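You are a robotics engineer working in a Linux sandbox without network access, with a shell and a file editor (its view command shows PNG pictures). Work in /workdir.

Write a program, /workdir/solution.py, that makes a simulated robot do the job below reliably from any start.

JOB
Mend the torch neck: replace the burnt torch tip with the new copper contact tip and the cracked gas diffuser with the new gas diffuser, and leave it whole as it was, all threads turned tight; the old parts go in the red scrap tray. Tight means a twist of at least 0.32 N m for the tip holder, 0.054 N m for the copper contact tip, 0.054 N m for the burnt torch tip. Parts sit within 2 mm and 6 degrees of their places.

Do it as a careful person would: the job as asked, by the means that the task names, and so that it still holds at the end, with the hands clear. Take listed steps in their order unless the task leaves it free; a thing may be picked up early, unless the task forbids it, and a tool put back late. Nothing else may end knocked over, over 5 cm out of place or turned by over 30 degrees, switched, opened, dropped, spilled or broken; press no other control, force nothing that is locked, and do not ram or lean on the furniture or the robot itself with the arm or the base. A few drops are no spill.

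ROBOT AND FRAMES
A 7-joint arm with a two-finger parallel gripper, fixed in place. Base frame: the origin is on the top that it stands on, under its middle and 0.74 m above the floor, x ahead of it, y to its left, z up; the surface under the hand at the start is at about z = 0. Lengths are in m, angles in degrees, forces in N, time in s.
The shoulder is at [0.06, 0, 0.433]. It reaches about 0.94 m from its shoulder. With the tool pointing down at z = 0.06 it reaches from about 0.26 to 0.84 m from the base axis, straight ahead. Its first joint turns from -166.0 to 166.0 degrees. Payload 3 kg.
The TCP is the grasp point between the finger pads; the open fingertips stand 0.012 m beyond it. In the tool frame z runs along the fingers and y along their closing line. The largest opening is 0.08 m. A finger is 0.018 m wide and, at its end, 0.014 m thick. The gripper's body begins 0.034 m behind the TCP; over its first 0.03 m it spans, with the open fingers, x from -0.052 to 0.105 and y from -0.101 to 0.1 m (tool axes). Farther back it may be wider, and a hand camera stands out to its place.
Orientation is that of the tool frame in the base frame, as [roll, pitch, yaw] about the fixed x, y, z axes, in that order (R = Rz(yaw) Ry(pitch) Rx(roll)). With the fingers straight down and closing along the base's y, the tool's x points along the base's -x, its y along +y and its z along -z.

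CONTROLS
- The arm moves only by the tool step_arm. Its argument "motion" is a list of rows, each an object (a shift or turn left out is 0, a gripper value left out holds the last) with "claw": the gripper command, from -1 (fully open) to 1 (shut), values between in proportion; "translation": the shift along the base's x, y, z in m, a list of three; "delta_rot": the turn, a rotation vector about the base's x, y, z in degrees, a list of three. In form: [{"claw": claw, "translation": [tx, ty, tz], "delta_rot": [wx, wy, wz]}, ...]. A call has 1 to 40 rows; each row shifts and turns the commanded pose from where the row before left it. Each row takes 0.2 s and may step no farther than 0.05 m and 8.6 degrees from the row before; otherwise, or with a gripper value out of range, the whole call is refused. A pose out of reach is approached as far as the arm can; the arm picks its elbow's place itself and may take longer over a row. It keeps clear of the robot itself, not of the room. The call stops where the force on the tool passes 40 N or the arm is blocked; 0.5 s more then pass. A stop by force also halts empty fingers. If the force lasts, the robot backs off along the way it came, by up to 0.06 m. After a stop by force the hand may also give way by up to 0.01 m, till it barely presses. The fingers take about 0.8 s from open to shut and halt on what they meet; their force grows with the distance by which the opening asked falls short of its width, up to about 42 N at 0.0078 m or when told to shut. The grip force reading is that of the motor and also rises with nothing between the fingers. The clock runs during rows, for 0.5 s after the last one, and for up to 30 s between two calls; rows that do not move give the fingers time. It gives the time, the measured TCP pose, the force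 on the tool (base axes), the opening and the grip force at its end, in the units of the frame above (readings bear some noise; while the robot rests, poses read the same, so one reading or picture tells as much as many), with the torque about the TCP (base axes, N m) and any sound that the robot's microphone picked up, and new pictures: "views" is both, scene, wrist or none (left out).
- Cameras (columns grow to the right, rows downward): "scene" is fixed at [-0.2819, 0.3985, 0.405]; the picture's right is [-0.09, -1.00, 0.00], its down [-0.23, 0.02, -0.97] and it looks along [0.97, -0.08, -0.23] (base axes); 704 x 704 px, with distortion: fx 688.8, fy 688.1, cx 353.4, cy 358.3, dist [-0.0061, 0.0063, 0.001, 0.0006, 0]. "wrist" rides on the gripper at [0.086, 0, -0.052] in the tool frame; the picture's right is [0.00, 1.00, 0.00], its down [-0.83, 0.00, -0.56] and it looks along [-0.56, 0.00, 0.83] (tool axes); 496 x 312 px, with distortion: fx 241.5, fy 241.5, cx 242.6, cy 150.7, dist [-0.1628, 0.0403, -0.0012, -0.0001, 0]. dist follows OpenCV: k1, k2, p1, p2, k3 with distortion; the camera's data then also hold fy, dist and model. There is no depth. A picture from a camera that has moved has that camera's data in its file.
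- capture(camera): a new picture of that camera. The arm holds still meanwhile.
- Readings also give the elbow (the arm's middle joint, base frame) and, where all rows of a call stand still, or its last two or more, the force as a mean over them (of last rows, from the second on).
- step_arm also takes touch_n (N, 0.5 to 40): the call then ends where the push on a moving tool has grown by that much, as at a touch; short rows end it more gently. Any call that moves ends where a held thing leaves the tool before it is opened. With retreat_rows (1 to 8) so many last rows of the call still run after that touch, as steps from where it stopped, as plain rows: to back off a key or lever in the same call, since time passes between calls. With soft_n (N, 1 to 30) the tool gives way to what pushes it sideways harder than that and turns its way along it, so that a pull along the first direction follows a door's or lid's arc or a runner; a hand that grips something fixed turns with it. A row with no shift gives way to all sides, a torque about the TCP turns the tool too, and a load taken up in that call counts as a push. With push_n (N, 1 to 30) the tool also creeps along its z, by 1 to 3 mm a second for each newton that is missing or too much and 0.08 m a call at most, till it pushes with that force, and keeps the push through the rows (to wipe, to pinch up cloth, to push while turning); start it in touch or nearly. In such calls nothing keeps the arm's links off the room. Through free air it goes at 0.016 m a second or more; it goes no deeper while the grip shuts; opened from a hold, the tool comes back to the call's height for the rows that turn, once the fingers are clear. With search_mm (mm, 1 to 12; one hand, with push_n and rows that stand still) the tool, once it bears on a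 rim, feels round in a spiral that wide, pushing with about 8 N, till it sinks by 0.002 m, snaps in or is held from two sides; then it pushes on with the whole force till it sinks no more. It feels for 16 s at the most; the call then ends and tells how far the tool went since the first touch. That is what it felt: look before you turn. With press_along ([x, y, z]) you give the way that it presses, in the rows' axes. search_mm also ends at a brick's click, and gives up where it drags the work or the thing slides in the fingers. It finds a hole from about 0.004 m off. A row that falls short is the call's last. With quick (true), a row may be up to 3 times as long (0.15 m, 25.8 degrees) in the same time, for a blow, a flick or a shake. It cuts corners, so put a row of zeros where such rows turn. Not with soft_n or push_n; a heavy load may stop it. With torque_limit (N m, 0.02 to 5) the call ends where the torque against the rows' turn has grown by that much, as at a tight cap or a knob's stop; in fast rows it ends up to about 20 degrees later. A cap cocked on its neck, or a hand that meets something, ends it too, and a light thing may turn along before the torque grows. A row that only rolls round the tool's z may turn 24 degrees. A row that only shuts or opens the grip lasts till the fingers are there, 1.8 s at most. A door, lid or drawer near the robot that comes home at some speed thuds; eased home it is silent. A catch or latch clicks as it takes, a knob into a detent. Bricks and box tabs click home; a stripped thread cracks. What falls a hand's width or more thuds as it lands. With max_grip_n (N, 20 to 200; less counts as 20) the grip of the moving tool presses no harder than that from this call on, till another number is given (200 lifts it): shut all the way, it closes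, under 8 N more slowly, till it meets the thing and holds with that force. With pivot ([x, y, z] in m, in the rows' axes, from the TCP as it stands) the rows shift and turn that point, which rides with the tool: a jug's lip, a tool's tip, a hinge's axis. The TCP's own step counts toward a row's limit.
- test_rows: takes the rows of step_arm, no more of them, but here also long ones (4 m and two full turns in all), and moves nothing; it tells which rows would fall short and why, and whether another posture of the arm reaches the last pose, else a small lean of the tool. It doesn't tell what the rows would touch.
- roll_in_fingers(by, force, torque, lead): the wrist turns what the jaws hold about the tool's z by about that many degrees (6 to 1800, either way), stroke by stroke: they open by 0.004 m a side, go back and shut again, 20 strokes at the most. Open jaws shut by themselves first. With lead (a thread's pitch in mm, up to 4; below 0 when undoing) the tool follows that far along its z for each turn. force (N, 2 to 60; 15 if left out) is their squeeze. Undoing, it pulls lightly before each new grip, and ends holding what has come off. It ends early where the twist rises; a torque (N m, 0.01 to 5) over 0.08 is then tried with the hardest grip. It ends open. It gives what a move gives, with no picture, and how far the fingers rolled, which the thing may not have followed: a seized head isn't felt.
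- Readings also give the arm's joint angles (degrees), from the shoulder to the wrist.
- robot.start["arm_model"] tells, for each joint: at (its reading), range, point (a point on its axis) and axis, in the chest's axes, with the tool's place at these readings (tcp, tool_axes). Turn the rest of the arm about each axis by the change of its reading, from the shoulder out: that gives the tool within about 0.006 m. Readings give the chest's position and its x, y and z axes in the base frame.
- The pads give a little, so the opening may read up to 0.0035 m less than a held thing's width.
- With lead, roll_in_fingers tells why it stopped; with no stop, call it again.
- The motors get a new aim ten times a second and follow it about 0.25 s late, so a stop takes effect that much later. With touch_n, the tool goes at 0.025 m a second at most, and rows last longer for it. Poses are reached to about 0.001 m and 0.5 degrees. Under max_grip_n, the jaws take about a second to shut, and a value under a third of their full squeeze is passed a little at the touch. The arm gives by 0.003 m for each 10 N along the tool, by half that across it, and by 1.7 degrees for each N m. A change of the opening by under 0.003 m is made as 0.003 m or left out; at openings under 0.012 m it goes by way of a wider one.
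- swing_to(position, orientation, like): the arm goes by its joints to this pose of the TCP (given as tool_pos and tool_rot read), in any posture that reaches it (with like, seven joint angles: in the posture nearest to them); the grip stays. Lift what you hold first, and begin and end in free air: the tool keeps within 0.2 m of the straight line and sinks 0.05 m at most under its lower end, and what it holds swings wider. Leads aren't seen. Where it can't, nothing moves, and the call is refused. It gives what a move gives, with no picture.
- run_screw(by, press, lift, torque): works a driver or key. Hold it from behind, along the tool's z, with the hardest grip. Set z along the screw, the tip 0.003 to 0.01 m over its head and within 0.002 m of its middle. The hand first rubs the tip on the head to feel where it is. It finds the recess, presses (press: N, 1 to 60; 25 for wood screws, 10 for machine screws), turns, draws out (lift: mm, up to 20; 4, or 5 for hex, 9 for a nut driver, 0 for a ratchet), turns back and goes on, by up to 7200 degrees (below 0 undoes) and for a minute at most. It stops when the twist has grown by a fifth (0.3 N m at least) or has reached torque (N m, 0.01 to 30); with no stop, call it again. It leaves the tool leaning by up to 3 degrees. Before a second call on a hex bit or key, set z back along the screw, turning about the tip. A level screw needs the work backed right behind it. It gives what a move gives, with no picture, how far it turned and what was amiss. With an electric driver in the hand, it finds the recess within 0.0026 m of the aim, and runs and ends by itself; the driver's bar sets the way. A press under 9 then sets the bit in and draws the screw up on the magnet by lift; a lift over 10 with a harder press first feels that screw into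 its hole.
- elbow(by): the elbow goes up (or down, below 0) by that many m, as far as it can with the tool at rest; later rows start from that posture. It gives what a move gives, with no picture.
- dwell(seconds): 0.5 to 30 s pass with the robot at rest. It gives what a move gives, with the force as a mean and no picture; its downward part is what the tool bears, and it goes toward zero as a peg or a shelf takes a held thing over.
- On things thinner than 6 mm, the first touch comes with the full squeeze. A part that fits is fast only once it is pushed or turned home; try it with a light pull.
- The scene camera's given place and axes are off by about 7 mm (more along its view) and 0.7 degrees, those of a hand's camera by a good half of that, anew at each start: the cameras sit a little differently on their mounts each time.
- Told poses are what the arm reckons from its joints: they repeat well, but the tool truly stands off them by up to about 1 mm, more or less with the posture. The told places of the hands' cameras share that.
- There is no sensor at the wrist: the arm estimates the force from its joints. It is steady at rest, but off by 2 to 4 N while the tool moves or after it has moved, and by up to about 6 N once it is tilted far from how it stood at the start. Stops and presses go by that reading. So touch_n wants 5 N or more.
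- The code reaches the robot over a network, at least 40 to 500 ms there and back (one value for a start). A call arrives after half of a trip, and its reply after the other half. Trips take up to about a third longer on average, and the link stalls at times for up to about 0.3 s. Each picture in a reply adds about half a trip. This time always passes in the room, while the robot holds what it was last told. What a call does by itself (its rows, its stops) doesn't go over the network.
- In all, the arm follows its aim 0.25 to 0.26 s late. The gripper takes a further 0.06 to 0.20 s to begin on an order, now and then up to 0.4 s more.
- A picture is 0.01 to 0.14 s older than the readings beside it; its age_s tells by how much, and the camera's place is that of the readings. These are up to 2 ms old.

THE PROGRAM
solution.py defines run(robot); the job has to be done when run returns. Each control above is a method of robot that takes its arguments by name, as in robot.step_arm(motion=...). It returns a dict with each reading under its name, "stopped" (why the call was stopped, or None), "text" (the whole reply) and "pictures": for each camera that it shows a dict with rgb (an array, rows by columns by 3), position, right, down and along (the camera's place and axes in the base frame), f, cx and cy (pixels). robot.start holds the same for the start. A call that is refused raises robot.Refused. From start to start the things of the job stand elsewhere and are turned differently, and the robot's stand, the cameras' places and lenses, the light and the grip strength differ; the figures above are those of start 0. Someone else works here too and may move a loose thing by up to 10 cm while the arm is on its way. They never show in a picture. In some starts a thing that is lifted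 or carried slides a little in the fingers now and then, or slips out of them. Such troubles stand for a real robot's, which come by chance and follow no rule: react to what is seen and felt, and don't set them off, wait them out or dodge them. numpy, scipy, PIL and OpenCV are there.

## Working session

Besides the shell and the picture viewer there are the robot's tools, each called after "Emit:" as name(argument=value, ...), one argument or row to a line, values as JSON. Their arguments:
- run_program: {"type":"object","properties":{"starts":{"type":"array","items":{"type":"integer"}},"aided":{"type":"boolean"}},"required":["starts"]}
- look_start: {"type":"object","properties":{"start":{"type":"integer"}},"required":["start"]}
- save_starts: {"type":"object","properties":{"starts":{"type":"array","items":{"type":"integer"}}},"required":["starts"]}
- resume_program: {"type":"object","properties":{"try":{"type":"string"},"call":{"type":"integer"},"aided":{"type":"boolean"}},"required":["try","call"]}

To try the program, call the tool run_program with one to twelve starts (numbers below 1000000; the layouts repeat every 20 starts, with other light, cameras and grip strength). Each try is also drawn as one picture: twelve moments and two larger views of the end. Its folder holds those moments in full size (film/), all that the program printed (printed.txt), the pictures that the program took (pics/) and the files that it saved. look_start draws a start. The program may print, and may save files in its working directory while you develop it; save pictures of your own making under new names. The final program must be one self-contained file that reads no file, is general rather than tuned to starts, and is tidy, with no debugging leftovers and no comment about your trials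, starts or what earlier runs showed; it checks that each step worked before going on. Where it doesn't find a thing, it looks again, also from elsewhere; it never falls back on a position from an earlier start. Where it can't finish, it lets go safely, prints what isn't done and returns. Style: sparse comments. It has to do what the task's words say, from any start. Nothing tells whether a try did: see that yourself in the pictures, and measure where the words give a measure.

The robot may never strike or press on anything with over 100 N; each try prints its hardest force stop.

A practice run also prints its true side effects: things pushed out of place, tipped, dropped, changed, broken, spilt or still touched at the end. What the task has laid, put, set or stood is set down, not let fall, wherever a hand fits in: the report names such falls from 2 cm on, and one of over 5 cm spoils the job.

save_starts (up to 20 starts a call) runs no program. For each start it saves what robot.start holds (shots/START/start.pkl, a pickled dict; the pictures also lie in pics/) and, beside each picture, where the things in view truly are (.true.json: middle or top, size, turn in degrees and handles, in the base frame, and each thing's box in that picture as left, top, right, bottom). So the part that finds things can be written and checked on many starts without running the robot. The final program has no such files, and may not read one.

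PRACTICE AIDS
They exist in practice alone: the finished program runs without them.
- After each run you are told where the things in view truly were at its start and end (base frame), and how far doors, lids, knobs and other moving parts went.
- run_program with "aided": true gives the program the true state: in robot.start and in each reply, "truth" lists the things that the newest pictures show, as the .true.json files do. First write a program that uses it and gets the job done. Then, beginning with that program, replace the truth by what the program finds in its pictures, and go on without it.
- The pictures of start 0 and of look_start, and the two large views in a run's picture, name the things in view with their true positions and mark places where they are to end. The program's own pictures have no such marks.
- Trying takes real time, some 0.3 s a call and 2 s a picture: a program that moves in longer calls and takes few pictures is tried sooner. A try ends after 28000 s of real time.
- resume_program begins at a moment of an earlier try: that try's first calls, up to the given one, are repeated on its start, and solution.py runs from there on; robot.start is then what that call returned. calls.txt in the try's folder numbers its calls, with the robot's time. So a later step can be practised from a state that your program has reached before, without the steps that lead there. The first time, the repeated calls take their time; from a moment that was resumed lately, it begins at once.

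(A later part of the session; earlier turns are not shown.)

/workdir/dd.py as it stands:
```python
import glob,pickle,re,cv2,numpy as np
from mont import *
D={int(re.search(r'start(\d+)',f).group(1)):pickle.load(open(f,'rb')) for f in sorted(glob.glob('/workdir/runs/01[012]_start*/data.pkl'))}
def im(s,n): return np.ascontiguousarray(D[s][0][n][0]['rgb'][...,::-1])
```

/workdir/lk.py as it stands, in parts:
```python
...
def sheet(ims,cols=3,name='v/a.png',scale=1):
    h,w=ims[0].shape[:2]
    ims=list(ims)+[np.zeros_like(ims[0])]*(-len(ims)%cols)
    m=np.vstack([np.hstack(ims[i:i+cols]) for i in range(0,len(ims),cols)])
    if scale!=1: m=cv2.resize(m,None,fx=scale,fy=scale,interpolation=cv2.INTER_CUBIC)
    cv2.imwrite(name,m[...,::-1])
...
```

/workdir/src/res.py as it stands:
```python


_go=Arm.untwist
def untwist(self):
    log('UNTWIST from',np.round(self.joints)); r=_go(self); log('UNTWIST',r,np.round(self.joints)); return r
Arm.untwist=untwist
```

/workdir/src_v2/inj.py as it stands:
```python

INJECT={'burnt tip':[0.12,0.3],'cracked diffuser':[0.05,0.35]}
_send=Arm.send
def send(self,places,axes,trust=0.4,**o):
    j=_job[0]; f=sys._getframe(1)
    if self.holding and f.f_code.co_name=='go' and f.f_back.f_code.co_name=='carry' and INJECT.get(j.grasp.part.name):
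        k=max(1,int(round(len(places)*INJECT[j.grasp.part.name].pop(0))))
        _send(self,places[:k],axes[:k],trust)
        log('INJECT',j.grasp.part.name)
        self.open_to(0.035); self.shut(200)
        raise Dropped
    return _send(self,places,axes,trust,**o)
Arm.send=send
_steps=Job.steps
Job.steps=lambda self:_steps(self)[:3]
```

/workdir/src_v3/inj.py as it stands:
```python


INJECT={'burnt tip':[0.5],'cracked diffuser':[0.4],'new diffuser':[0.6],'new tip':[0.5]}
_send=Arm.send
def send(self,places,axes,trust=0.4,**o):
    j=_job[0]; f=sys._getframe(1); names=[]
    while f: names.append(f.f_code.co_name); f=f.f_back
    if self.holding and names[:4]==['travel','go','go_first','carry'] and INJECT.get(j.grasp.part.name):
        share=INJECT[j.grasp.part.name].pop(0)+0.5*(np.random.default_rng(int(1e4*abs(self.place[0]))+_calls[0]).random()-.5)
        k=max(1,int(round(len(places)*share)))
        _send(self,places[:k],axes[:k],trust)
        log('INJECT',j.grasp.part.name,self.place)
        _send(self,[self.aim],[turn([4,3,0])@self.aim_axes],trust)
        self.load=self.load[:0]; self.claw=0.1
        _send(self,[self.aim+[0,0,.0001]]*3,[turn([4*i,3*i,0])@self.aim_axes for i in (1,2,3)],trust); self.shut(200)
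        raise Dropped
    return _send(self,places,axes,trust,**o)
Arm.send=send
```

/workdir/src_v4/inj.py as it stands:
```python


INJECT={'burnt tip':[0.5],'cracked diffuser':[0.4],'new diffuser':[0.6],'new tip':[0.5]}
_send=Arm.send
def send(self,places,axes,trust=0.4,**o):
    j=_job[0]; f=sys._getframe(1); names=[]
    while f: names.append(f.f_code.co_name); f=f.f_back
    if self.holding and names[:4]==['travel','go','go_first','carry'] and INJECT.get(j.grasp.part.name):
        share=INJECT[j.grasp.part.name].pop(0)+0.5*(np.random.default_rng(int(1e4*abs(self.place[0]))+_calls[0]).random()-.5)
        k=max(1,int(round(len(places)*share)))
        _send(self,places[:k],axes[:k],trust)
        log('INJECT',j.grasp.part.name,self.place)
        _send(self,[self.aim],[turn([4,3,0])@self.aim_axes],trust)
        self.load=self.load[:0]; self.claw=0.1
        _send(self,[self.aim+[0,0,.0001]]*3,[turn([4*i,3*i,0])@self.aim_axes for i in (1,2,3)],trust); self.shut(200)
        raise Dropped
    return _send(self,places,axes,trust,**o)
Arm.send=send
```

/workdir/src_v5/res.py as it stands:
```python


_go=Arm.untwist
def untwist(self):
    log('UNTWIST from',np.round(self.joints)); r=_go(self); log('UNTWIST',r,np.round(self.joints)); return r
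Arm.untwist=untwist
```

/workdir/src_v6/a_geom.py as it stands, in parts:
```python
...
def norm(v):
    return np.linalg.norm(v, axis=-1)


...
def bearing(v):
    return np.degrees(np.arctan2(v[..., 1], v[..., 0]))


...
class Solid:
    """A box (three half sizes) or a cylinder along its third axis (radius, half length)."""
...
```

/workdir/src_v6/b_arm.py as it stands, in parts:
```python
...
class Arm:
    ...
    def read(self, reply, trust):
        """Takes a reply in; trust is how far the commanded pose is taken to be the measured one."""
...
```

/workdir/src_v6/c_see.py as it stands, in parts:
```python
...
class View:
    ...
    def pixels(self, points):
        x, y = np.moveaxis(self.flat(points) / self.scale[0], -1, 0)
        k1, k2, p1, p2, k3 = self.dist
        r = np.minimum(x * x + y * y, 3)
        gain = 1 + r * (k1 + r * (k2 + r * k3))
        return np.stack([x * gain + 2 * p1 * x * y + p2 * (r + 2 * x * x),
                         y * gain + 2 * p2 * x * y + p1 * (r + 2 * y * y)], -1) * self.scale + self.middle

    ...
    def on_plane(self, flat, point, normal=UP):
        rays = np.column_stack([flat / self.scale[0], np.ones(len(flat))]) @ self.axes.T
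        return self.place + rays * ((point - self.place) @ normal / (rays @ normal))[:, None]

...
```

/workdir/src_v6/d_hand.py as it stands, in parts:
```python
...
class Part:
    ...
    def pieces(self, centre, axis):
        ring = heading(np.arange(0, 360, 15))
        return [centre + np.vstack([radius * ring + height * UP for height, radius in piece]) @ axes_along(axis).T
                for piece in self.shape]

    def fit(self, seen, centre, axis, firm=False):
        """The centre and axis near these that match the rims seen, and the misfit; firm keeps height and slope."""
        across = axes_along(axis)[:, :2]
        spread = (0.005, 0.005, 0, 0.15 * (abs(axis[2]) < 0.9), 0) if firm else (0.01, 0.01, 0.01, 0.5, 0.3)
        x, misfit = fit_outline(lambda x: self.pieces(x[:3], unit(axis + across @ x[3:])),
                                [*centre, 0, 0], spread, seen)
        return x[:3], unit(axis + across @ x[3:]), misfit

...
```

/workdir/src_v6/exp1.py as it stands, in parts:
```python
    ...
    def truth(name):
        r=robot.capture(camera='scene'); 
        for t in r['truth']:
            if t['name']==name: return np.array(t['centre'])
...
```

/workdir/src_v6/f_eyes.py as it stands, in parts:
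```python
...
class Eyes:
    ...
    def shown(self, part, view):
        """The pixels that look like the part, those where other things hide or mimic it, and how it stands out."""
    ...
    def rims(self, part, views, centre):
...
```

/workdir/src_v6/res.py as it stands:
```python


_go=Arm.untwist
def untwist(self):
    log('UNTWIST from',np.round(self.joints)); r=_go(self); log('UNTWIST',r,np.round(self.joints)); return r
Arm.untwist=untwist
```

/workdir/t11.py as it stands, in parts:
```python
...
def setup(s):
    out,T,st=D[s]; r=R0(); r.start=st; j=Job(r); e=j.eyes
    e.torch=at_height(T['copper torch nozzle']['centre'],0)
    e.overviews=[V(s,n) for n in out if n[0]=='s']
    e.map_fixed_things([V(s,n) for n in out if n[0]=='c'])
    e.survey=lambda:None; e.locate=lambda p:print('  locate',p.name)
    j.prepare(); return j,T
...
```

View /workdir/runs/044_start411/film.png

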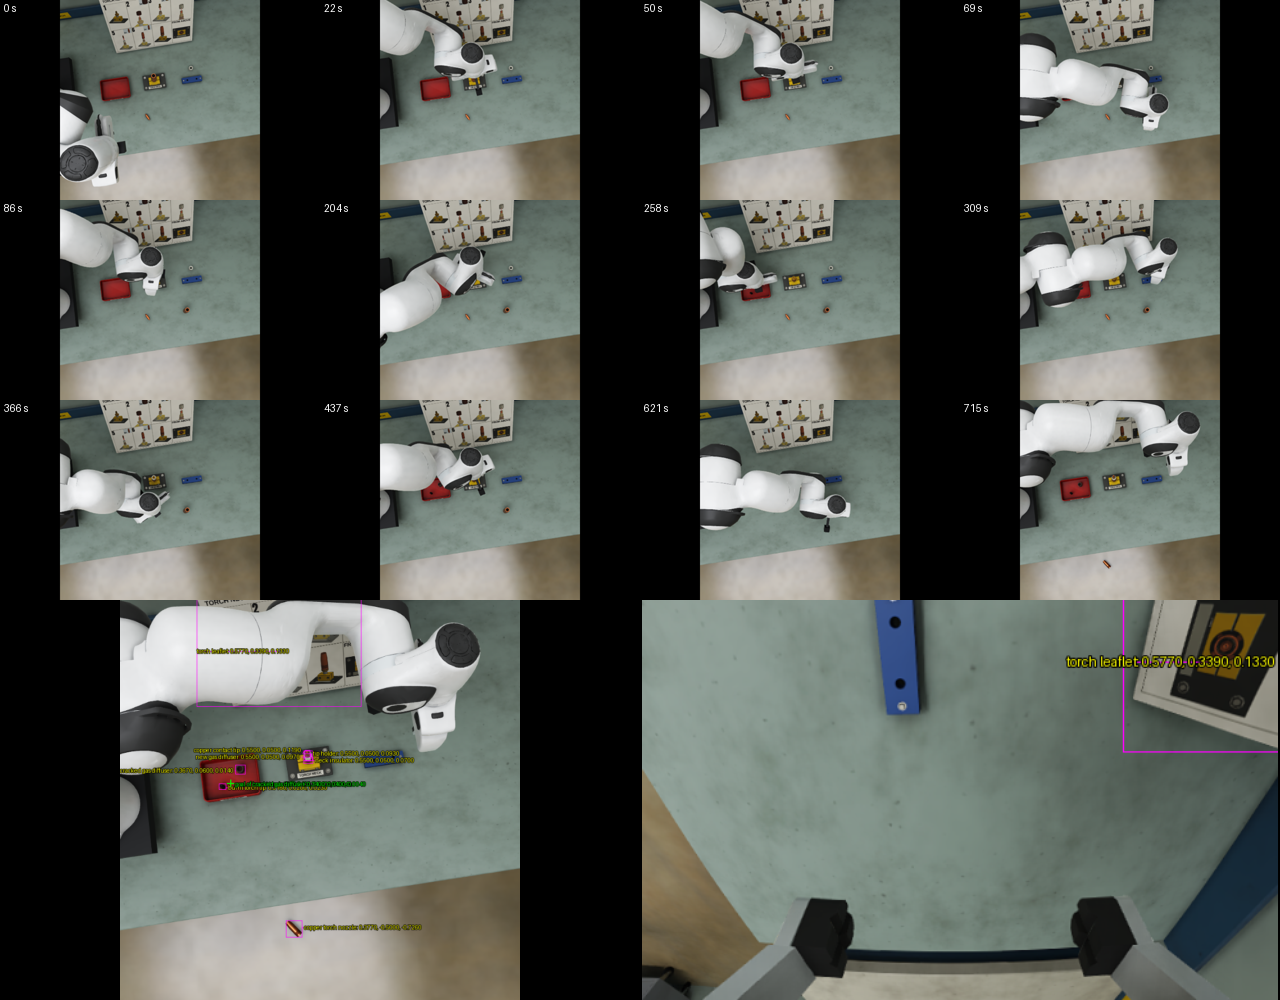

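View /workdir/runs/044_start416/film.png

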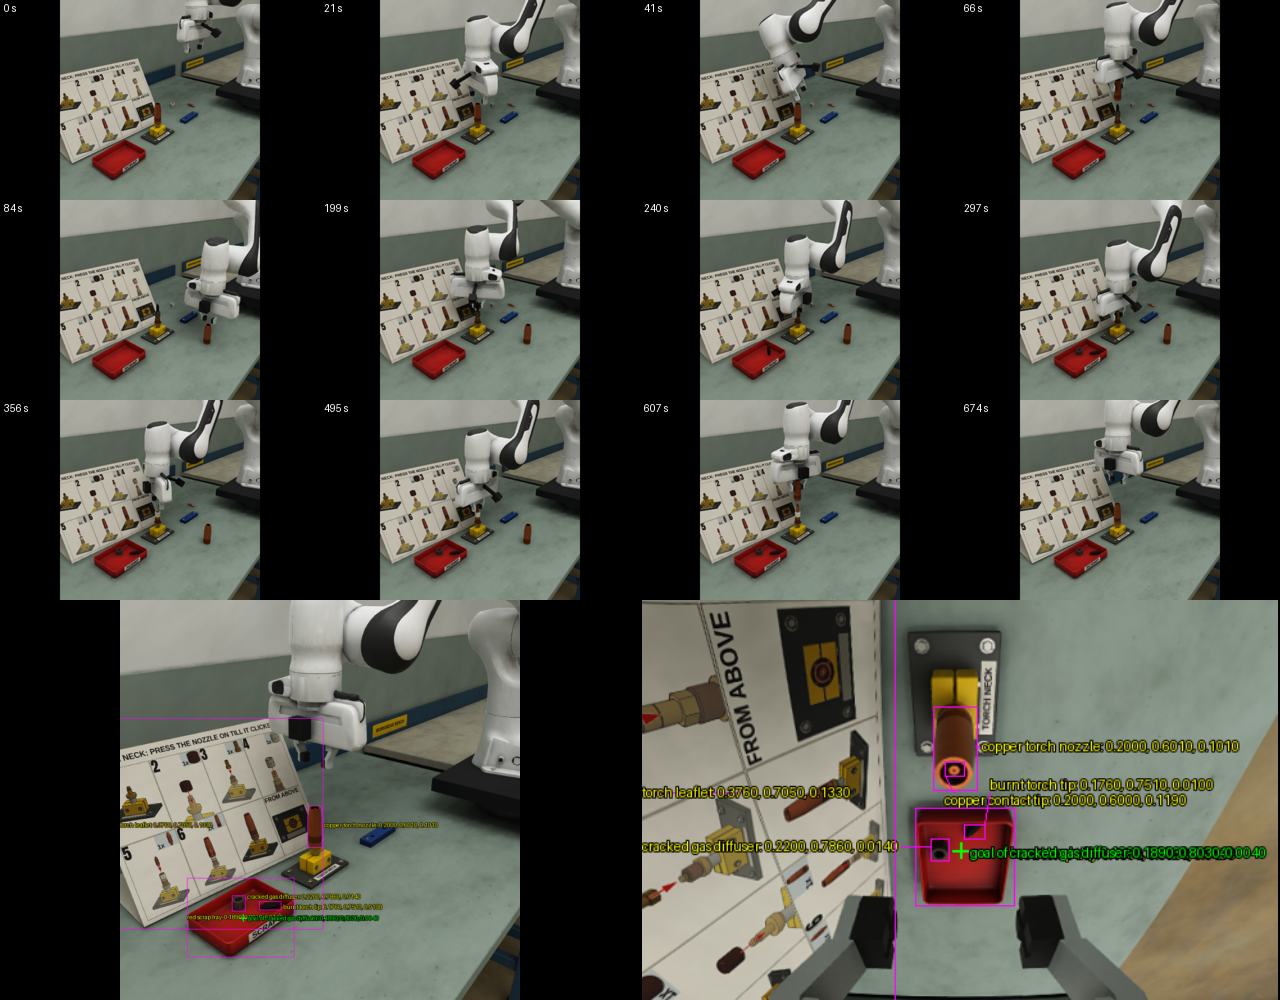

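```bash
cd /workdir; ls runs/044_start414 runs/044_start414/pics | tr '\n' ' ' | cut -c1-900; echo; tail -70 runs/044_start414/calls.txt | tr '\n' ';'
```

```text
runs/044_start414: calls.txt film film.png pics printed.txt solution.py  runs/044_start414/pics: 000_scene.json 000_scene.png 000_wrist.json 000_wrist.png 003_wrist.json 003_wrist.png 007_wrist.json 007_wrist.png 010_wrist.json 010_wrist.png 013_wrist.json 013_wrist.png 015_wrist.json 015_wrist.png 018_wrist.json 018_wrist.png 021_wrist.json 021_wrist.png 025_wrist.json 025_wrist.png 028_wrist.json 028_wrist.png 031_wrist.json 031_wrist.png 035_wrist.json 035_wrist.png 038_wrist.json 038_wrist.png 040_wrist.json 040_wrist.png 043_wrist.json 043_wrist.png 083_wrist.json 083_wrist.png 092_wrist.json 092_wrist.png 107_wrist.json 107_wrist.png 114_wrist.json 114_wrist.png 127_wrist.json 127_wrist.png 129_wrist.json 129_wrist.png 131_wrist.json 131_wrist.png 135_wrist.json 135_wrist.png 158_wrist.json 158_wrist.png 160_wrist.json 160_wrist.png 162_wrist.json 162_wrist.png 166_wrist.json 166_w

181 626.8 s step_arm;182 632.5 s step_arm;183 633.5 s elbow;184 634.5 s step_arm;185 635.5 s step_arm;186 636.5 s step_arm;187 637.5 s step_arm;188 638.4 s step_arm;189 640.2 s step_arm;190 649.0 s step_arm;191 650.9 s step_arm;192 653.3 s step_arm;193 659.0 s step_arm;194 660.9 s step_arm;195 662.5 s step_arm;196 664.4 s step_arm;197 666.9 s step_arm;198 668.5 s step_arm;199 670.1 s step_arm;200 670.4 s capture;201 674.0 s step_arm;202 674.2 s capture;203 677.5 s step_arm;204 678.6 s elbow;205 678.9 s capture;206 693.2 s step_arm;207 702.2 s step_arm;208 702.4 s capture;209 703.6 s step_arm;210 704.5 s step_arm;211 706.6 s step_arm;212 707.6 s step_arm;213 708.5 s step_arm;214 710.5 s step_arm;215 712.5 s step_arm;216 714.0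 s step_arm;217 723.1 s step_arm;218 726.3 s step_arm;219 727.5 s step_arm;220 728.5 s step_arm;221 729.4 s step_arm;222 730.4 s step_arm;223 731.3 s step_arm;224 740.1 s step_arm;225 748.8 s step_arm;226 751.3 s step_arm;227 753.7 s step_arm;228 756.1 s step_arm;229 757.5 s step_arm;230 759.0 s step_arm;231 760.3 s step_arm;232 762.5 s step_arm;233 764.4 s step_arm;234 768.2 s step_arm;235 769.4 s step_arm;236 775.8 s step_arm;237 777.3 s step_arm;238 781.0 s step_arm;239 784.0 s step_arm;240 786.7 s step_arm;241 787.7 s step_arm;242 788.6 s step_arm;243 789.6 s step_arm;244 790.7 s step_arm;245 792.9 s step_arm;246 794.8 s step_arm;247 796.2 s step_arm;248 798.1 s step_arm;249 800.5 s step_arm;250 801.6 s step_arm;
```

```bash
cd /workdir && cat src/inj.py; cat > t35.py <<'E'
import glob,re,numpy as np
np.set_printoptions(precision=3,suppress=True)
rows=[]
for f in sorted(glob.glob('runs/*/log.txt')):
    L=open(f).read().split('\n')
    for i,l in enumerate(L):
        if l.startswith('DROPPED nozzle'):
            call=next(x for x in L[i::-1] if x.strip().startswith('.'))
            pos=np.array(eval(re.search(r'\[[^\]]*\]',call).group(0)))
            step=next((x for x in L[i::-1] if x.startswith('=====')),'? ?').split()[1]
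            ends=[]
            for x in L[i+1:]:
                if 'TRUE NOZ' in x:
                    if 'inhand' in x: break
                    ends.append((np.array(eval(re.search(r'\[[^\]]*\]',x).group(0))),x.split('tilt')[1].strip()))
                if 'close_on>shut' in x and ends or x.startswith(('DROPPED','=====')): break
            inj=any('INJECT' in x for x in L[max(0,i-8):i])
            e=ends[-1] if ends else None
            print(f.split('/')[1],'inj' if inj else 'nat',step[:3],'%.3f'%pos[2], None if e is None else ('%.3f'%np.linalg.norm((e[0]-pos)[:2]),'z %.3f'%e[0][2],e[1]))
E
python t35.py
```

```text
INJECT={'nozzle':[0.5,0.5],'burnt tip':[0.5],'cracked diffuser':[0.4],'new diffuser':[0.6],'new tip':[0.5]}
_send=Arm.send
def send(self,places,axes,trust=0.4,**o):
    j=_job[0]; f=sys._getframe(1); names=[]
    while f: names.append(f.f_code.co_name); f=f.f_back
    if self.holding and names[:2]==['travel','go'] and 'carry' in names and 'untwist' not in names and INJECT.get(j.grasp.part.name):
        share=INJECT[j.grasp.part.name].pop(0)+0.5*(np.random.default_rng(int(1e4*abs(self.place[0]))+_calls[0]).random()-.5)
        k=max(1,int(round(len(places)*share)))
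        _send(self,places[:k],axes[:k],trust)
        log('INJECT',j.grasp.part.name,self.place)
        _send(self,[self.aim],[turn([4,3,0])@self.aim_axes],trust)
        self.load=self.load[:0]; self.claw=0.1
        _send(self,[self.aim+[0,0,.0001]]*3,[turn([4*i,3*i,0])@self.aim_axes for i in (1,2,3)],trust); self.shut(200)
        raise Dropped
    return _send(self,places,axes,trust,**o)
Arm.send=send
014_start2 nat fit 0.219 ('0.065', 'z 0.014', '90')
015_start1 nat rem 0.148 ('0.038', 'z 0.014', '90')
015_start3 nat fit 0.105 ('0.001', 'z 0.039', '1')
025_start56 nat rem 0.216 ('0.079', 'z 0.014', '90')
027_start58 nat fit 0.216 ('0.076', 'z 0.014', '90')
027_start64 nat fit 0.216 ('0.242', 'z 0.014', '90')
029_start95 nat fit 0.147 ('0.066', 'z 0.014', '90')
029_start95 nat fit 0.196 ('0.079', 'z 0.014', '90')
030_start101 inj rem 0.210 None
030_start101 inj fit 0.066 ('0.028', 'z 0.014', '90')
030_start103 inj rem 0.211 None
030_start103 nat fit 0.197 ('0.188', 'z 0.013', '90')
030_start104 inj rem 0.211 None
030_start104 inj fit 0.197 None
030_start106 inj rem 0.211 None
030_start106 inj fit 0.069 ('0.006', 'z 0.014', '90')
030_start108 inj rem 0.179 None
030_start108 inj fit 0.072 None
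030_start112 inj rem 0.209 None
030_start112 inj fit 0.178 None
030_start113 inj rem 0.212 None
030_start113 inj fit 0.198 ('0.784', 'z -0.726', '90')
030_start116 inj rem 0.180 None
030_start116 inj fit 0.194 ('0.041', 'z 0.014', '90')
031_start103 inj rem 0.196 None
031_start103 nat fit 0.197 ('0.184', 'z 0.030', '62')
031_start121 inj rem 0.208 None
031_start121 inj fit 0.165 ('0.052', 'z 0.014', '90')
031_start124 inj rem 0.195 None
031_start124 inj fit 0.073 ('0.046', 'z 0.014', '90')
031_start128 inj rem 0.210 None
031_start132 inj rem 0.211 None
031_start132 inj fit 0.211 ('0.061', 'z 0.013', '90')
031_start137 inj rem 0.210 None
032_start121 nat rem 0.211 None
032_start121 nat fit 0.198 ('0.023', 'z 0.013', '90')
032_start124 inj rem 0.208 None
032_start124 inj fit 0.081 None
032_start124 nat fit 0.112 ('0.035', 'z 0.014', '90')
032_start141 inj rem 0.211 None
032_start141 nat fit 0.183 ('0.030', 'z 0.014', '90')
032_start144 inj rem 0.196 None
040_start208 nat rem 0.100 ('0.055', 'z 0.014', '90')
040_start351 nat fit 0.210 ('0.359', 'z -0.726', '90')
```

```bash
cd /workdir; for f in runs/*/log.txt; do awk -v f=$f '/^DROPPED (burnt|cracked)/{d=$0; n=0; next} d&&/^in tray/{print f, d, $NF; d=""}' $f; done | sed 's/runs.//; s/.log.txt//' | head -60
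```

```text
022_start40 DROPPED burnt tip 0.0
022_start40 DROPPED cracked diffuser 0.4841
022_start42 DROPPED burnt tip 0.0
022_start42 DROPPED cracked diffuser 0.4347
022_start47 DROPPED burnt tip 0.0
022_start47 DROPPED cracked diffuser 0.4975
022_start49 DROPPED burnt tip 0.0
022_start49 DROPPED cracked diffuser 0.4373
024_start45 DROPPED cracked diffuser 0.4571
024_start50 DROPPED cracked diffuser 0.4418
024_start55 DROPPED cracked diffuser 0.4347
030_start101 DROPPED burnt tip 0.0
030_start101 DROPPED cracked diffuser 0.4748
030_start103 DROPPED burnt tip 0.4327
030_start103 DROPPED cracked diffuser 0.2092
030_start104 DROPPED burnt tip 0.0
030_start104 DROPPED cracked diffuser 0.4751
030_start106 DROPPED burnt tip 0.0
030_start106 DROPPED cracked diffuser 0.4519
030_start108 DROPPED burnt tip 0.0
030_start108 DROPPED cracked diffuser 1.0607
030_start112 DROPPED burnt tip 0.9731
030_start112 DROPPED cracked diffuser 1.0992
030_start113 DROPPED burnt tip 0.0
030_start113 DROPPED cracked diffuser 0.4509
030_start116 DROPPED burnt tip 0.0
030_start116 DROPPED cracked diffuser 0.45
031_start103 DROPPED burnt tip 0.0
031_start103 DROPPED cracked diffuser 0.4865
031_start121 DROPPED burnt tip 0.0
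031_start121 DROPPED cracked diffuser 0.4497
031_start124 DROPPED burnt tip 0.0
031_start124 DROPPED cracked diffuser 0.9966
031_start128 DROPPED burnt tip 0.2907
031_start128 DROPPED cracked diffuser 0.4432
031_start132 DROPPED burnt tip 0.0
031_start132 DROPPED cracked diffuser 0.4699
031_start137 DROPPED burnt tip 0.0
031_start137 DROPPED cracked diffuser 1.0582
032_start121 DROPPED burnt tip 0.882
032_start121 DROPPED cracked diffuser 0.4961
032_start124 DROPPED burnt tip 0.8971
032_start124 DROPPED cracked diffuser 0.4668
032_start141 DROPPED burnt tip 0.0
032_start141 DROPPED cracked diffuser 1.0738
032_start144 DROPPED burnt tip 0.938
032_start144 DROPPED cracked diffuser 1.0131
```

```bash
cd /workdir && cp solution.py final_v6.py && ./mk.sh src/dbg.py src/res.py
```

```text
(no output)
```

Emit:
run_program(
  starts=[514,516,518,513,506,500,508,515,501,503,504,519],
  aided=true,
)

```text
start 514: the program ran to its end; ended at 734 s after 220 calls; force stops 0; side effects: none; picture: runs/045_start514/film.png
truly, at the start (base frame, m): new gas diffuser middle [0.832, 0.058, 0.01], turned -178.0 degrees; copper contact tip middle [0.624, 0.127, 0.006], turned -74.0 degrees; copper torch nozzle middle [0.55, 0.05, 0.101], turned 0.0 degrees; scrap top [0.34, 0.04, 0.004], turned 0.0 degrees; red scrap tray middle [0.34, 0.04, 0.015], turned 0.0 degrees
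truly, at the end (base frame, m): copper contact tip middle [0.55, 0.05, 0.119], turned -75.0 degrees; copper torch nozzle middle [0.55, 0.05, 0.101], turned 48.0 degrees; burnt torch tip middle [0.314, 0.02, 0.023], turned 110.0 degrees; scrap top [0.34, 0.04, 0.004], turned 0.0 degrees; red scrap tray middle [0.34, 0.04, 0.015], turned 0.0 degrees; torch leaflet middle [0.64, 0.324, 0.133], turned 9.0 degrees
The torch neck is mended.

start 516: the program ran to its end; ended at 685 s after 230 calls; force stops 0; side effects: none; picture: runs/045_start516/film.png
truly, at the start (base frame, m): new gas diffuser middle [0.319, 0.344, 0.01], turned -94.0 degrees; copper contact tip middle [0.249, 0.279, 0.006], turned -1.0 degrees; copper torch nozzle middle [0.2, 0.6, 0.101], turned -90.0 degrees; burnt torch tip middle [0.2, 0.6, 0.119], turned -90.0 degrees; scrap top [0.19, 0.81, 0.004], turned -90.0 degrees
truly, at the end (base frame, m): copper contact tip middle [0.2, 0.6, 0.119], turned 159.0 degrees; copper torch nozzle middle [0.2, 0.601, 0.101], turned 0.0 degrees; burnt torch tip middle [0.181, 0.753, 0.01], turned 145.0 degrees; cracked gas diffuser middle [0.16, 0.785, 0.014], turned -99.0 degrees; scrap top [0.19, 0.805, 0.004], turned -90.0 degrees; torch leaflet middle [0.376, 0.705, 0.133], turned -95.0 degrees; red scrap tray middle [0.19, 0.805, 0.015], turned -90.0 degrees
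The torch neck is mended.

start 518: the program ran to its end; ended at 406 s after 140 calls; force stops 0; side effects: none; picture: runs/045_start518/film.png
truly, at the start (base frame, m): new gas diffuser middle [0.512, 0.219, 0.01], turned -11.0 degrees; copper contact tip middle [0.606, 0.127, 0.014], turned 171.0 degrees; copper torch nozzle middle [0.6, 0.1, 0.101], turned 180.0 degrees; scrap top [0.81, 0.11, 0.004], turned 180.0 degrees; torch leaflet middle [0.619, -0.171, 0.133], turned -176.0 degrees
truly, at the end (base frame, m): neck insulator middle [0.6, 0.1, 0.07], turned 180.0 degrees; new gas diffuser middle [0.6, 0.1, 0.097], turned -11.0 degrees; tip holder middle [0.6, 0.1, 0.093], turned 180.0 degrees; copper contact tip middle [0.606, 0.127, 0.014], turned 171.0 degrees; copper torch nozzle middle [0.399, 0.319, 0.039], turned -80.0 degrees; burnt torch tip middle [0.786, 0.089, 0.023], turned -130.0 degrees; cracked gas diffuser middle [0.786, 0.14, 0.014], turned 148.0 degrees; scrap top [0.811, 0.11, 0.004], turned -180.0 degrees; red scrap tray middle [0.811, 0.11, 0.015], turned -180.0 degrees; torch leaflet middle [0.619, -0.171, 0.133], turned -176.0 degrees
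Stopping: the new tip lies where the hand cannot get at it.
Not done: screw the new tip in; press the nozzle back on.

start 513: the program ran to its end; ended at 737 s after 218 calls; force stops 0; side effects: none; picture: runs/045_start513/film.png
truly, at the start (base frame, m): new gas diffuser middle [0.419, 0.299, 0.01], turned 44.0 degrees; copper contact tip middle [0.694, 0.163, 0.006], turned -143.0 degrees; copper torch nozzle middle [0.6, 0.1, 0.101], turned 180.0 degrees; burnt torch tip middle [0.6, 0.1, 0.119], turned 180.0 degrees; scrap top [0.81, 0.11, 0.004], turned 180.0 degrees; torch leaflet middle [0.514, -0.134, 0.133], turned 170.0 degrees
truly, at the end (base frame, m): copper contact tip middle [0.6, 0.1, 0.119], turned 100.0 degrees; copper torch nozzle middle [0.601, 0.1, 0.101], turned -99.0 degrees; burnt torch tip middle [0.79, 0.09, 0.023], turned -100.0 degrees; cracked gas diffuser middle [0.789, 0.141, 0.014], turned 150.0 degrees; scrap top [0.812, 0.11, 0.004], turned 180.0 degrees; torch leaflet middle [0.514, -0.134, 0.133], turned 170.0 degrees; red scrap tray middle [0.812, 0.11, 0.015], turned 180.0 degrees
The torch neck is mended.

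start 506: the program ran to its end; ended at 748 s after 249 calls; force stops 0; side effects: none; picture: runs/045_start506/film.png
truly, at the start (base frame, m): new gas diffuser middle [0.516, 0.095, 0.01], turned 15.0 degrees; copper contact tip middle [0.651, 0.225, 0.006], turned -120.0 degrees; copper torch nozzle middle [0.566, 0.283, 0.101], turned -135.0 degrees; burnt torch tip middle [0.566, 0.283, 0.119], turned -135.0 degrees; scrap top [0.707, 0.438, 0.004], turned -135.0 degrees
truly, at the end (base frame, m): copper contact tip middle [0.566, 0.283, 0.119], turned 102.0 degrees; copper torch nozzle middle [0.566, 0.283, 0.101], turned -42.0 degrees; burnt torch tip middle [0.705, 0.409, 0.023], turned -43.0 degrees; cracked gas diffuser middle [0.67, 0.445, 0.014], turned -135.0 degrees; scrap top [0.708, 0.439, 0.004], turned -135.0 degrees; red scrap tray middle [0.708, 0.439, 0.015], turned -135.0 degrees; torch leaflet middle [0.696, 0.021, 0.133], turned -143.0 degrees
The torch neck is mended.

start 500: the program ran to its end; ended at 709 s after 231 calls; force stops 0; side effects: none; picture: runs/045_start500/film.png
truly, at the start (base frame, m): new gas diffuser middle [0.492, 0.163, 0.01], turned -93.0 degrees; copper contact tip middle [0.448, 0.183, 0.006], turned -113.0 degrees; copper torch nozzle middle [0.495, 0.283, 0.101], turned -135.0 degrees; scrap top [0.636, 0.438, 0.004], turned -135.0 degrees
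truly, at the end (base frame, m): copper contact tip middle [0.495, 0.283, 0.119], turned -9.0 degrees; copper torch nozzle middle [0.496, 0.284, 0.101], turned -45.0 degrees; burnt torch tip middle [0.634, 0.408, 0.023], turned -75.0 degrees; cracked gas diffuser middle [0.642, 0.472, 0.014], turned -136.0 degrees; scrap top [0.637, 0.439, 0.004], turned -135.0 degrees; red scrap tray middle [0.637, 0.439, 0.015], turned -135.0 degrees; torch leaflet middle [0.616, 0.027, 0.133], turned -144.0 degrees
The torch neck is mended.

start 508: the program ran to its end; ended at 660 s after 214 calls; force stops 1, the hardest at 40 N; side effects: none; picture: runs/045_start508/film.png
truly, at the start (base frame, m): new gas diffuser middle [0.366, 0.268, 0.01], turned 31.0 degrees; copper contact tip middle [0.418, 0.557, 0.006], turned -20.0 degrees; copper torch nozzle middle [0.424, 0.353, 0.101], turned -135.0 degrees; burnt torch tip middle [0.424, 0.353, 0.119], turned -135.0 degrees; scrap top [0.566, 0.509, 0.004], turned -135.0 degrees; torch leaflet middle [0.528, 0.167, 0.133], turned -146.0 degrees
truly, at the end (base frame, m): copper contact tip middle [0.424, 0.353, 0.119], turned 117.0 degrees; copper torch nozzle middle [0.425, 0.354, 0.101], turned -45.0 degrees; burnt torch tip middle [0.564, 0.478, 0.023], turned -55.0 degrees; cracked gas diffuser middle [0.572, 0.542, 0.014], turned -145.0 degrees; scrap top [0.567, 0.51, 0.004], turned -135.0 degrees; torch leaflet middle [0.528, 0.167, 0.133], turned -146.0 degrees; red scrap tray middle [0.567, 0.51, 0.015], turned -135.0 degrees
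The torch neck is mended.

start 515: the program ran to its end; ended at 787 s after 250 calls; force stops 0; side effects: none; picture: runs/045_start515/film.png
truly, at the start (base frame, m): new gas diffuser middle [0.682, 0.202, 0.01], turned -35.0 degrees; copper contact tip middle [0.496, 0.186, 0.011], turned -139.0 degrees; copper torch nozzle middle [0.566, 0.212, 0.101], turned -135.0 degrees; burnt torch tip middle [0.566, 0.212, 0.119], turned -135.0 degrees; scrap top [0.707, 0.368, 0.004], turned -135.0 degrees; torch leaflet middle [0.798, 0.064, 0.133], turned -143.0 degrees
truly, at the end (base frame, m): copper contact tip middle [0.566, 0.212, 0.119], turned 35.0 degrees; copper torch nozzle middle [0.567, 0.213, 0.101], turned -29.0 degrees; burnt torch tip middle [0.703, 0.339, 0.023], turned 47.0 degrees; cracked gas diffuser middle [0.711, 0.401, 0.014], turned -114.0 degrees; scrap top [0.708, 0.368, 0.004], turned -135.0 degrees; torch leaflet middle [0.798, 0.064, 0.133], turned -143.0 degrees; red scrap tray middle [0.708, 0.368, 0.015], turned -135.0 degrees
The nozzle slipped from the fingers.
The torch neck is mended.

start 501: the program ran to its end; ended at 707 s after 237 calls; force stops 0; side effects: none; picture: runs/045_start501/film.png
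truly, at the start (base frame, m): new gas diffuser middle [0.751, -0.052, 0.01], turned -90.0 degrees; copper contact tip middle [0.647, 0.083, 0.014], turned -47.0 degrees; copper torch nozzle middle [0.6, 0.1, 0.101], turned 0.0 degrees; scrap top [0.39, 0.09, 0.004], turned 0.0 degrees; red scrap tray middle [0.39, 0.09, 0.015], turned 0.0 degrees
truly, at the end (base frame, m): copper contact tip middle [0.6, 0.1, 0.119], turned -76.0 degrees; copper torch nozzle middle [0.601, 0.1, 0.101], turned 49.0 degrees; burnt torch tip middle [0.416, 0.11, 0.023], turned 111.0 degrees; cracked gas diffuser middle [0.365, 0.072, 0.014], turned -30.0 degrees; scrap top [0.39, 0.09, 0.004], turned 0.0 degrees; red scrap tray middle [0.39, 0.09, 0.015], turned 0.0 degrees; torch leaflet middle [0.56, 0.388, 0.133], turned 0.0 degrees
The torch neck is mended.

start 503: the program ran to its end; ended at 744 s after 277 calls; force stops 0; side effects: none; picture: runs/045_start503/film.png
truly, at the start (base frame, m): new gas diffuser middle [0.66, 0.126, 0.01], turned -106.0 degrees; copper contact tip middle [0.736, 0.335, 0.006], turned 48.0 degrees; copper torch nozzle middle [0.55, 0.1, 0.101], turned 0.0 degrees; scrap top [0.34, 0.09, 0.004], turned 0.0 degrees; torch leaflet middle [0.437, 0.302, 0.133], turned 9.0 degrees; red scrap tray middle [0.34, 0.09, 0.015], turned 0.0 degrees
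truly, at the end (base frame, m): copper contact tip middle [0.55, 0.1, 0.119], turned -110.0 degrees; copper torch nozzle middle [0.55, 0.099, 0.101], turned 60.0 degrees; burnt torch tip middle [0.314, 0.071, 0.023], turned 109.0 degrees; cracked gas diffuser middle [0.365, 0.11, 0.014], turned 148.0 degrees; scrap top [0.341, 0.09, 0.004], turned 0.0 degrees; torch leaflet middle [0.437, 0.302, 0.133], turned 9.0 degrees; red scrap tray middle [0.341, 0.09, 0.015], turned 0.0 degrees
The torch neck is mended.

start 504: the program ran to its end; ended at 747 s after 246 calls; force stops 0; side effects: none; picture: runs/045_start504/film.png
truly, at the start (base frame, m): new gas diffuser middle [0.746, 0.023, 0.01], turned -164.0 degrees; copper contact tip middle [0.792, 0.283, 0.006], turned 98.0 degrees; copper torch nozzle middle [0.55, 0.15, 0.101], turned 0.0 degrees; burnt torch tip middle [0.55, 0.15, 0.119], turned 0.0 degrees; scrap top [0.34, 0.14, 0.004], turned 0.0 degrees; torch leaflet middle [0.521, 0.352, 0.133], turned 5.0 degrees; red scrap tray middle [0.34, 0.14, 0.015], turned 0.0 degrees
truly, at the end (base frame, m): copper contact tip middle [0.55, 0.15, 0.119], turned -128.0 degrees; copper torch nozzle middle [0.55, 0.15, 0.101], turned 46.0 degrees; burnt torch tip middle [0.317, 0.12, 0.023], turned 119.0 degrees; cracked gas diffuser middle [0.366, 0.158, 0.014], turned 149.0 degrees; scrap top [0.34, 0.14, 0.004], turned 0.0 degrees; torch leaflet middle [0.521, 0.352, 0.133], turned 5.0 degrees; red scrap tray middle [0.34, 0.14, 0.015], turned 0.0 degrees
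The torch neck is mended.

start 519: the program ran to its end; ended at 844 s after 277 calls; force stops 0; side effects: none; picture: runs/045_start519/film.png
truly, at the start (base frame, m): new gas diffuser middle [0.65, 0.195, 0.01], turned -126.0 degrees; copper contact tip middle [0.599, 0.12, 0.006], turned -46.0 degrees; copper torch nozzle middle [0.5, 0.05, 0.101], turned 0.0 degrees; scrap top [0.29, 0.04, 0.004], turned 0.0 degrees; torch leaflet middle [0.518, 0.352, 0.133], turned -6.0 degrees
truly, at the end (base frame, m): copper contact tip middle [0.5, 0.05, 0.119], turned -78.0 degrees; copper torch nozzle middle [0.5, 0.05, 0.101], turned -163.0 degrees; burnt torch tip middle [0.328, 0.032, 0.01], turned -166.0 degrees; cracked gas diffuser middle [0.269, 0.058, 0.014], turned 119.0 degrees; scrap top [0.296, 0.036, 0.004], turned 0.0 degrees; red scrap tray middle [0.296, 0.036, 0.015], turned 0.0 degrees; torch leaflet middle [0.518, 0.352, 0.133], turned -6.0 degrees
The nozzle slipped from the fingers.
The torch neck is mended.
```

```bash
cd /workdir && ./sm.sh runs/045_start{518,508,516,519}; sed -n '/===== fit_tip/,$p' runs/045_start518/log.txt | grep -v "^elbow" | cut -c1-230 | head -40; grep -n -B6 -A6 -E "passed its|stopped in row [0-9]+: the force on the tool pa" runs/045_start508/log.txt | cut -c1-200 | head -40
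```

```text
045_start518 cal 10 0.32 #remove_n #scrap -900 -550 tray 0.97 #scrap tray 1.05 #tighten_ 31T 
 fit_diff meas/1 st 1.0 m 20.6 a 0.4 f -0.1 #fit_tip meas?/1 !nudge>shut.138 **STOP Traceback (most recent call last):
045_start508 cal 10 0.25 #remove_n #scrap -900 -580 tray 0.85 #scrap SLIDE odif [0.6, -0.0, 9.1] tray 1.05 #tighten_ 12T 
 fit_diff meas/1 st 0.2 m 19.8 a -0.1 f 0.3 #fit_tip meas/1 st 0.6 m 0.3 a 0.3 900 529T 2T f 0.2 #fit_nozz meas/1 st 0.4 m 7.4 a 7.4 !passed its.194 f 0.2
045_start516 cal 10 0.27 #remove_n #scrap -900 -570 tray 1.04 #scrap tray 1.05 #tighten_ 12T 
 fit_diff meas/1 st 0.9 m 0.4 a 0.4 f 0.9 #fit_tip meas/1 st 0.0 m 0.7 a 0.6 900 530T 2T f 0.6 #fit_nozz meas/1 st 0.1 m 7.6 a 7.6 f 0.6
045_start519 cal 10 0.32 #remove_n #scrap -900 -630 tray 0.93 #scrap tray 1.03 #tighten_ 31T 
 fit_diff meas/1 meas/1 st 1.9 m 0.8 a 0.8 f 0.3 #fit_tip meas/1 st 0.1 m 0.2 a 0.2 900 545T 2T f 0.5 #fit_nozz meas/1 st 0.2 SLIDE NOZ [1.0, -0.3, 24.1] SLIDE NOZ [8.2, -0.8, 24.0] SLIDE NOZ [18.4, -0.0, 19.6] m 59.5 SLIDE NOZ [21.9, -0.2, 17.6] SLIDE NOZ [37.1, 26.0, 30.1] **DROPPED nozzle meas/1 st 0.4 m 14.1 a 14.1 f 0.2
===== fit_tip
  .129 take>locate>spread>open_to t 346.3 [0.5981, 0.0996, 0.1499] [180, 0, -180] F [-0.9, -0.3, -1.8] w 0.07
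  .130 reached><lambda>>go>travel t 350.0 [0.6055, 0.127, 0.0893] [-180, 0, 100] F [-0.7, 0.1, -0.1] w 0.07
     TRUE tip holder [0.6, 0.1, 0.093] yaw 180.0 tilt 0
  look 23 [28, 40, -12, 120, 22, 22, 78]
  .132 reached><lambda>>go>travel t 352.9 [0.5887, 0.1386, 0.0859] [180, 15, 140] F [0.4, -0.1, -1.0] w 0.07
  .133 >first_reached><lambda>>go t 354.2 [0.5893, 0.138, 0.0858] [-180, 15, 140] F [0.6, -0.2, -0.3] w 0.07 out of reach, approached as far as the arm can: row 1
  look 24 [34, 40, -18, 128, -16, 7, 76]
  .135 reached><lambda>>go>travel t 364.2 [0.6177, 0.1386, 0.2393] [180, 15, 40] F [-0.2, 0.1, 0.8] w 0.07
  .136 reached><lambda>>go>travel t 365.6 [0.6195, 0.138, 0.0859] [180, 15, 40] F [-0.7, 1.1, 0.7] w 0.07
  look 25 [-4, 47, 20, 105, -30, 48, -184]
fit [0.6044 0.1259 0.0141] [-0.9864  0.1641 -0.0026] 0.8458 resting [0.6043 0.1257 0.0137] [-0.9856  0.1692  0.    ] 0.8602
 > measure new tip True [0.6043 0.1257 0.0137] [-0.9856  0.1692  0.    ] end False 25.3s
 > hover None 0.0s
 > hover None 0.0s
  .138 _tip>mount>take>nudge>shut t 371.9 [0.6186, 0.1377, 0.0853] [-180, 15, 40] F [0.3, 0.6, -0.1] w 0.0
STOP Traceback (most recent call last):
  File "solution.py", line 1840, in run
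    job.work(undone)
    ~~~~~~~~^^^^^^^^
  File "solution.py", line 1814, in work
    self.persist(step, part)
    ~~~~~~~~~~~~^^^^^^^^^^^^
  File "solution.py", line 1634, in persist
    return step(part)
  File "solution.py", line 1772, in fit_tip
    self.release(self.mount(part, HOLDER_TOP, TIP_IN_MOUTH, -np.inf, in_mouth), standing)
                 ~~~~~~~~~~^^^^^^^^^^^^^^^^^^^^^^^^^^^^^^^^^^^^^^^^^^^^^^^^^^^
  File "solution.py", line 1694, in mount
    grasp = self.take_off(part) or self.take(part, self.mountable)
                                   ~~~~~~~~~^^^^^^^^^^^^^^^^^^^^^^
  File "solution.py", line 1543, in take
    self.nudge(part)
    ~~~~~~~~~~^^^^^^
  File "solution.py", line 1526, in nudge
    raise Failed(f"the {part.name} lies where the hand cannot get at it")
<run_path>.Failed: the new tip lies where the hand cannot get at it

  .139 ule>>run>finish>clear_hand t 404.2 [0.6179, 0.1369, 0.1258] [-180, 15, 40] F [0.5, 0.9, -0.8] w 0.0
  .140 n_code><module>>run>finish t 406.0 [0.6168, 0.1363, 0.24] [-180, 15, 40] F [-1.5, -0.5, -1.3] w 0.0
287-     TRUE NOZ [0.425, 0.354, 0.115] yaw -45.0 tilt 0 inhand err [-0.8  0.   0.2]
288-  .192 fit_nozzle>mount>descend t 617.2 [0.425, 0.3533, 0.1214] [-180, 0, -45] F [-0.9, 0.7, 0.8] w 0.027 stopped in row 9: TOUCH
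289-     TRUE NOZ [0.425, 0.354, 0.108] yaw -45.0 tilt 0 inhand err [-0.5 -0.5  0.4]
290-mount left 0.0074
291-after search 0.0074
292-  .193 fit_nozzle>press t 619.5 [0.425, 0.3536, 0.1207] [180, 0, -45] F [-1.4, -2.4, 10.4] w 0.027
293:  .194 fit_nozzle>press t 621.0 [0.4255, 0.3535, 0.1143] [-180, 0, -45] F [0.3, 0.4, 1.4] w 0.027 heard: snap stopped in row 5: the force on the tool passed its limit at 40 N (the readings are fro
294-     TRUE NOZ [0.425, 0.354, 0.101] yaw -45.0 tilt 0 inhand err [-0.7  0.   0.3]
295-  .195 fit_nozzle>press t 622.2 [0.4256, 0.3536, 0.1143] [-180, 0, -45] F [-5.2, -4.4, 18.7] w 0.027
296-  .196 fit_nozzle>press t 623.6 [0.4256, 0.3535, 0.1143] [-180, 0, -45] F [0.4, 1.1, -1.9] w 0.027
297-  .197 zle>release>let_go>open_to t 625.0 [0.4256, 0.3535, 0.1143] [-180, 0, -45] F [-0.6, 0.3, 0.8] w 0.041
298-  .198 nozzle>release>let_go>move t 626.8 [0.425, 0.3534, 0.1662] [-180, 0, -45] F [-0.6, 0.1, 0.3] w 0.041
299-  .199 fit_nozzle>stands_at>shut t 628.7 [0.425, 0.3535, 0.1662] [-180, 0, -45] F [-0.6, 0.1, 0.4] w 0.0
```

```bash
cd /workdir && cat t27.py; cat > t36.py <<'E'
from t11 import *
run,lay,g='045_start518',18,(23,24,25)
j,T=setup(lay); p=j.new_tip
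V=[L(run,n) for n in g]; j.arm.solids={k:[Solid(*s) for s in x] for k,x in V[0].state[1].items()}; j.eyes.torch=V[0].state[0]
print({k:[(s.centre,s.half,round(bearing(s.axes[:,0]),1)) for s in x] for k,x in j.arm.solids.items() if k=='stand'})
t=V[0].truth['copper contact tip']; print(t)
ok=j.eyes.fit(p,V,np.array(t['centre'])+[0.001,0.001,0.0]); print(ok,p.centre,p.axis)
ims=[]
for v,(vv,rim) in zip(V,j.eyes.rims(p,V,p.centre)):
    mask,hidden,c=j.eyes.shown(p,v); px=v.pixels(p.centre).astype(int)
    S=4; x0,y0=px[0]-55,px[1]-45
    def crop(im): return cv2.resize(np.ascontiguousarray(cv2.copyMakeBorder(im,60,60,60,60,0)[y0+60:y0+150,x0+60:x0+170]),None,fx=S,fy=S,interpolation=cv2.INTER_NEAREST)
    a=crop(v.rgb); b=crop(np.dstack([mask*255,hidden*120,hidden*120]).astype(np.uint8))
    for q in v.pixels(v.on_plane(rim,p.centre)): cv2.circle(a,tuple(((q-[x0,y0]+.5)*S).astype(int)),1,(0,255,0),-1)
    for piece in p.pieces(p.centre,p.axis):
        h=cv2.convexHull(((v.pixels(piece)-[x0,y0]+.5)*S).astype(np.int32)); cv2.polylines(a,[h],True,(0,255,255),1)
    ims+= [a,b]
sheet(ims[::2]+ims[1::2],3)
E
python t36.py
```

```text
from t11 import *
import sys
run=sys.argv[1]; lay=int(run.split('start')[1])%20; j,T=setup(lay); p=getattr(j,sys.argv[2]); ims=[]
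names={'new_tip':'copper contact tip','old_tip':'burnt torch tip','old_diffuser':'cracked gas diffuser','new_diffuser':'new gas diffuser','nozzle':'copper torch nozzle'}
for n in map(int,sys.argv[3:]):
    v=L(run,n); e=j.eyes; st=v.state if n>14 else L(run,15).state
    if n<15: v.correct(pickle.load(open('runs/%s/look015.pkl'%run,'rb'))[1])
    j.arm.solids=new_leaflet({k:[Solid(*s) for s in g] for k,g in st[1].items()}); e.torch=st[0]
    m,h,c=e.shown(p,v)
    t=v.truth.get(names[sys.argv[2]],{}).get('centre')
    print(n,[np.round(q,3) for q in e.spot(p,[v])], t)
    im=v.rgb.copy(); im[h]=(im[h]*0.6+[0,0,80]).astype(np.uint8); im[m]=[0,255,0]
    ims.append(im)
sheet(ims,3)
print([ (np.round(s.centre,3),np.round(bearing(s.axes[:,0]),1)) for s in j.arm.solids['leaflet']])
{'stand': [(array([0.5989, 0.0996, 0.004 ]), array([0.06 , 0.04 , 0.004]), np.float64(0.0)), (array([0.5989, 0.0996, 0.02  ]), array([0.028, 0.019, 0.02 ]), np.float64(0.0))]}
{'name': 'copper contact tip', 'centre': [0.606, 0.127, 0.014], 'size': [0.012, 0.012, 0.038], 'yaw': 171.0, 'tilt': 90, 'foot_top_z': [0.008, 0.02]}
True [0.6043 0.1257 0.0137] [-0.9856  0.1692  0.    ]
```

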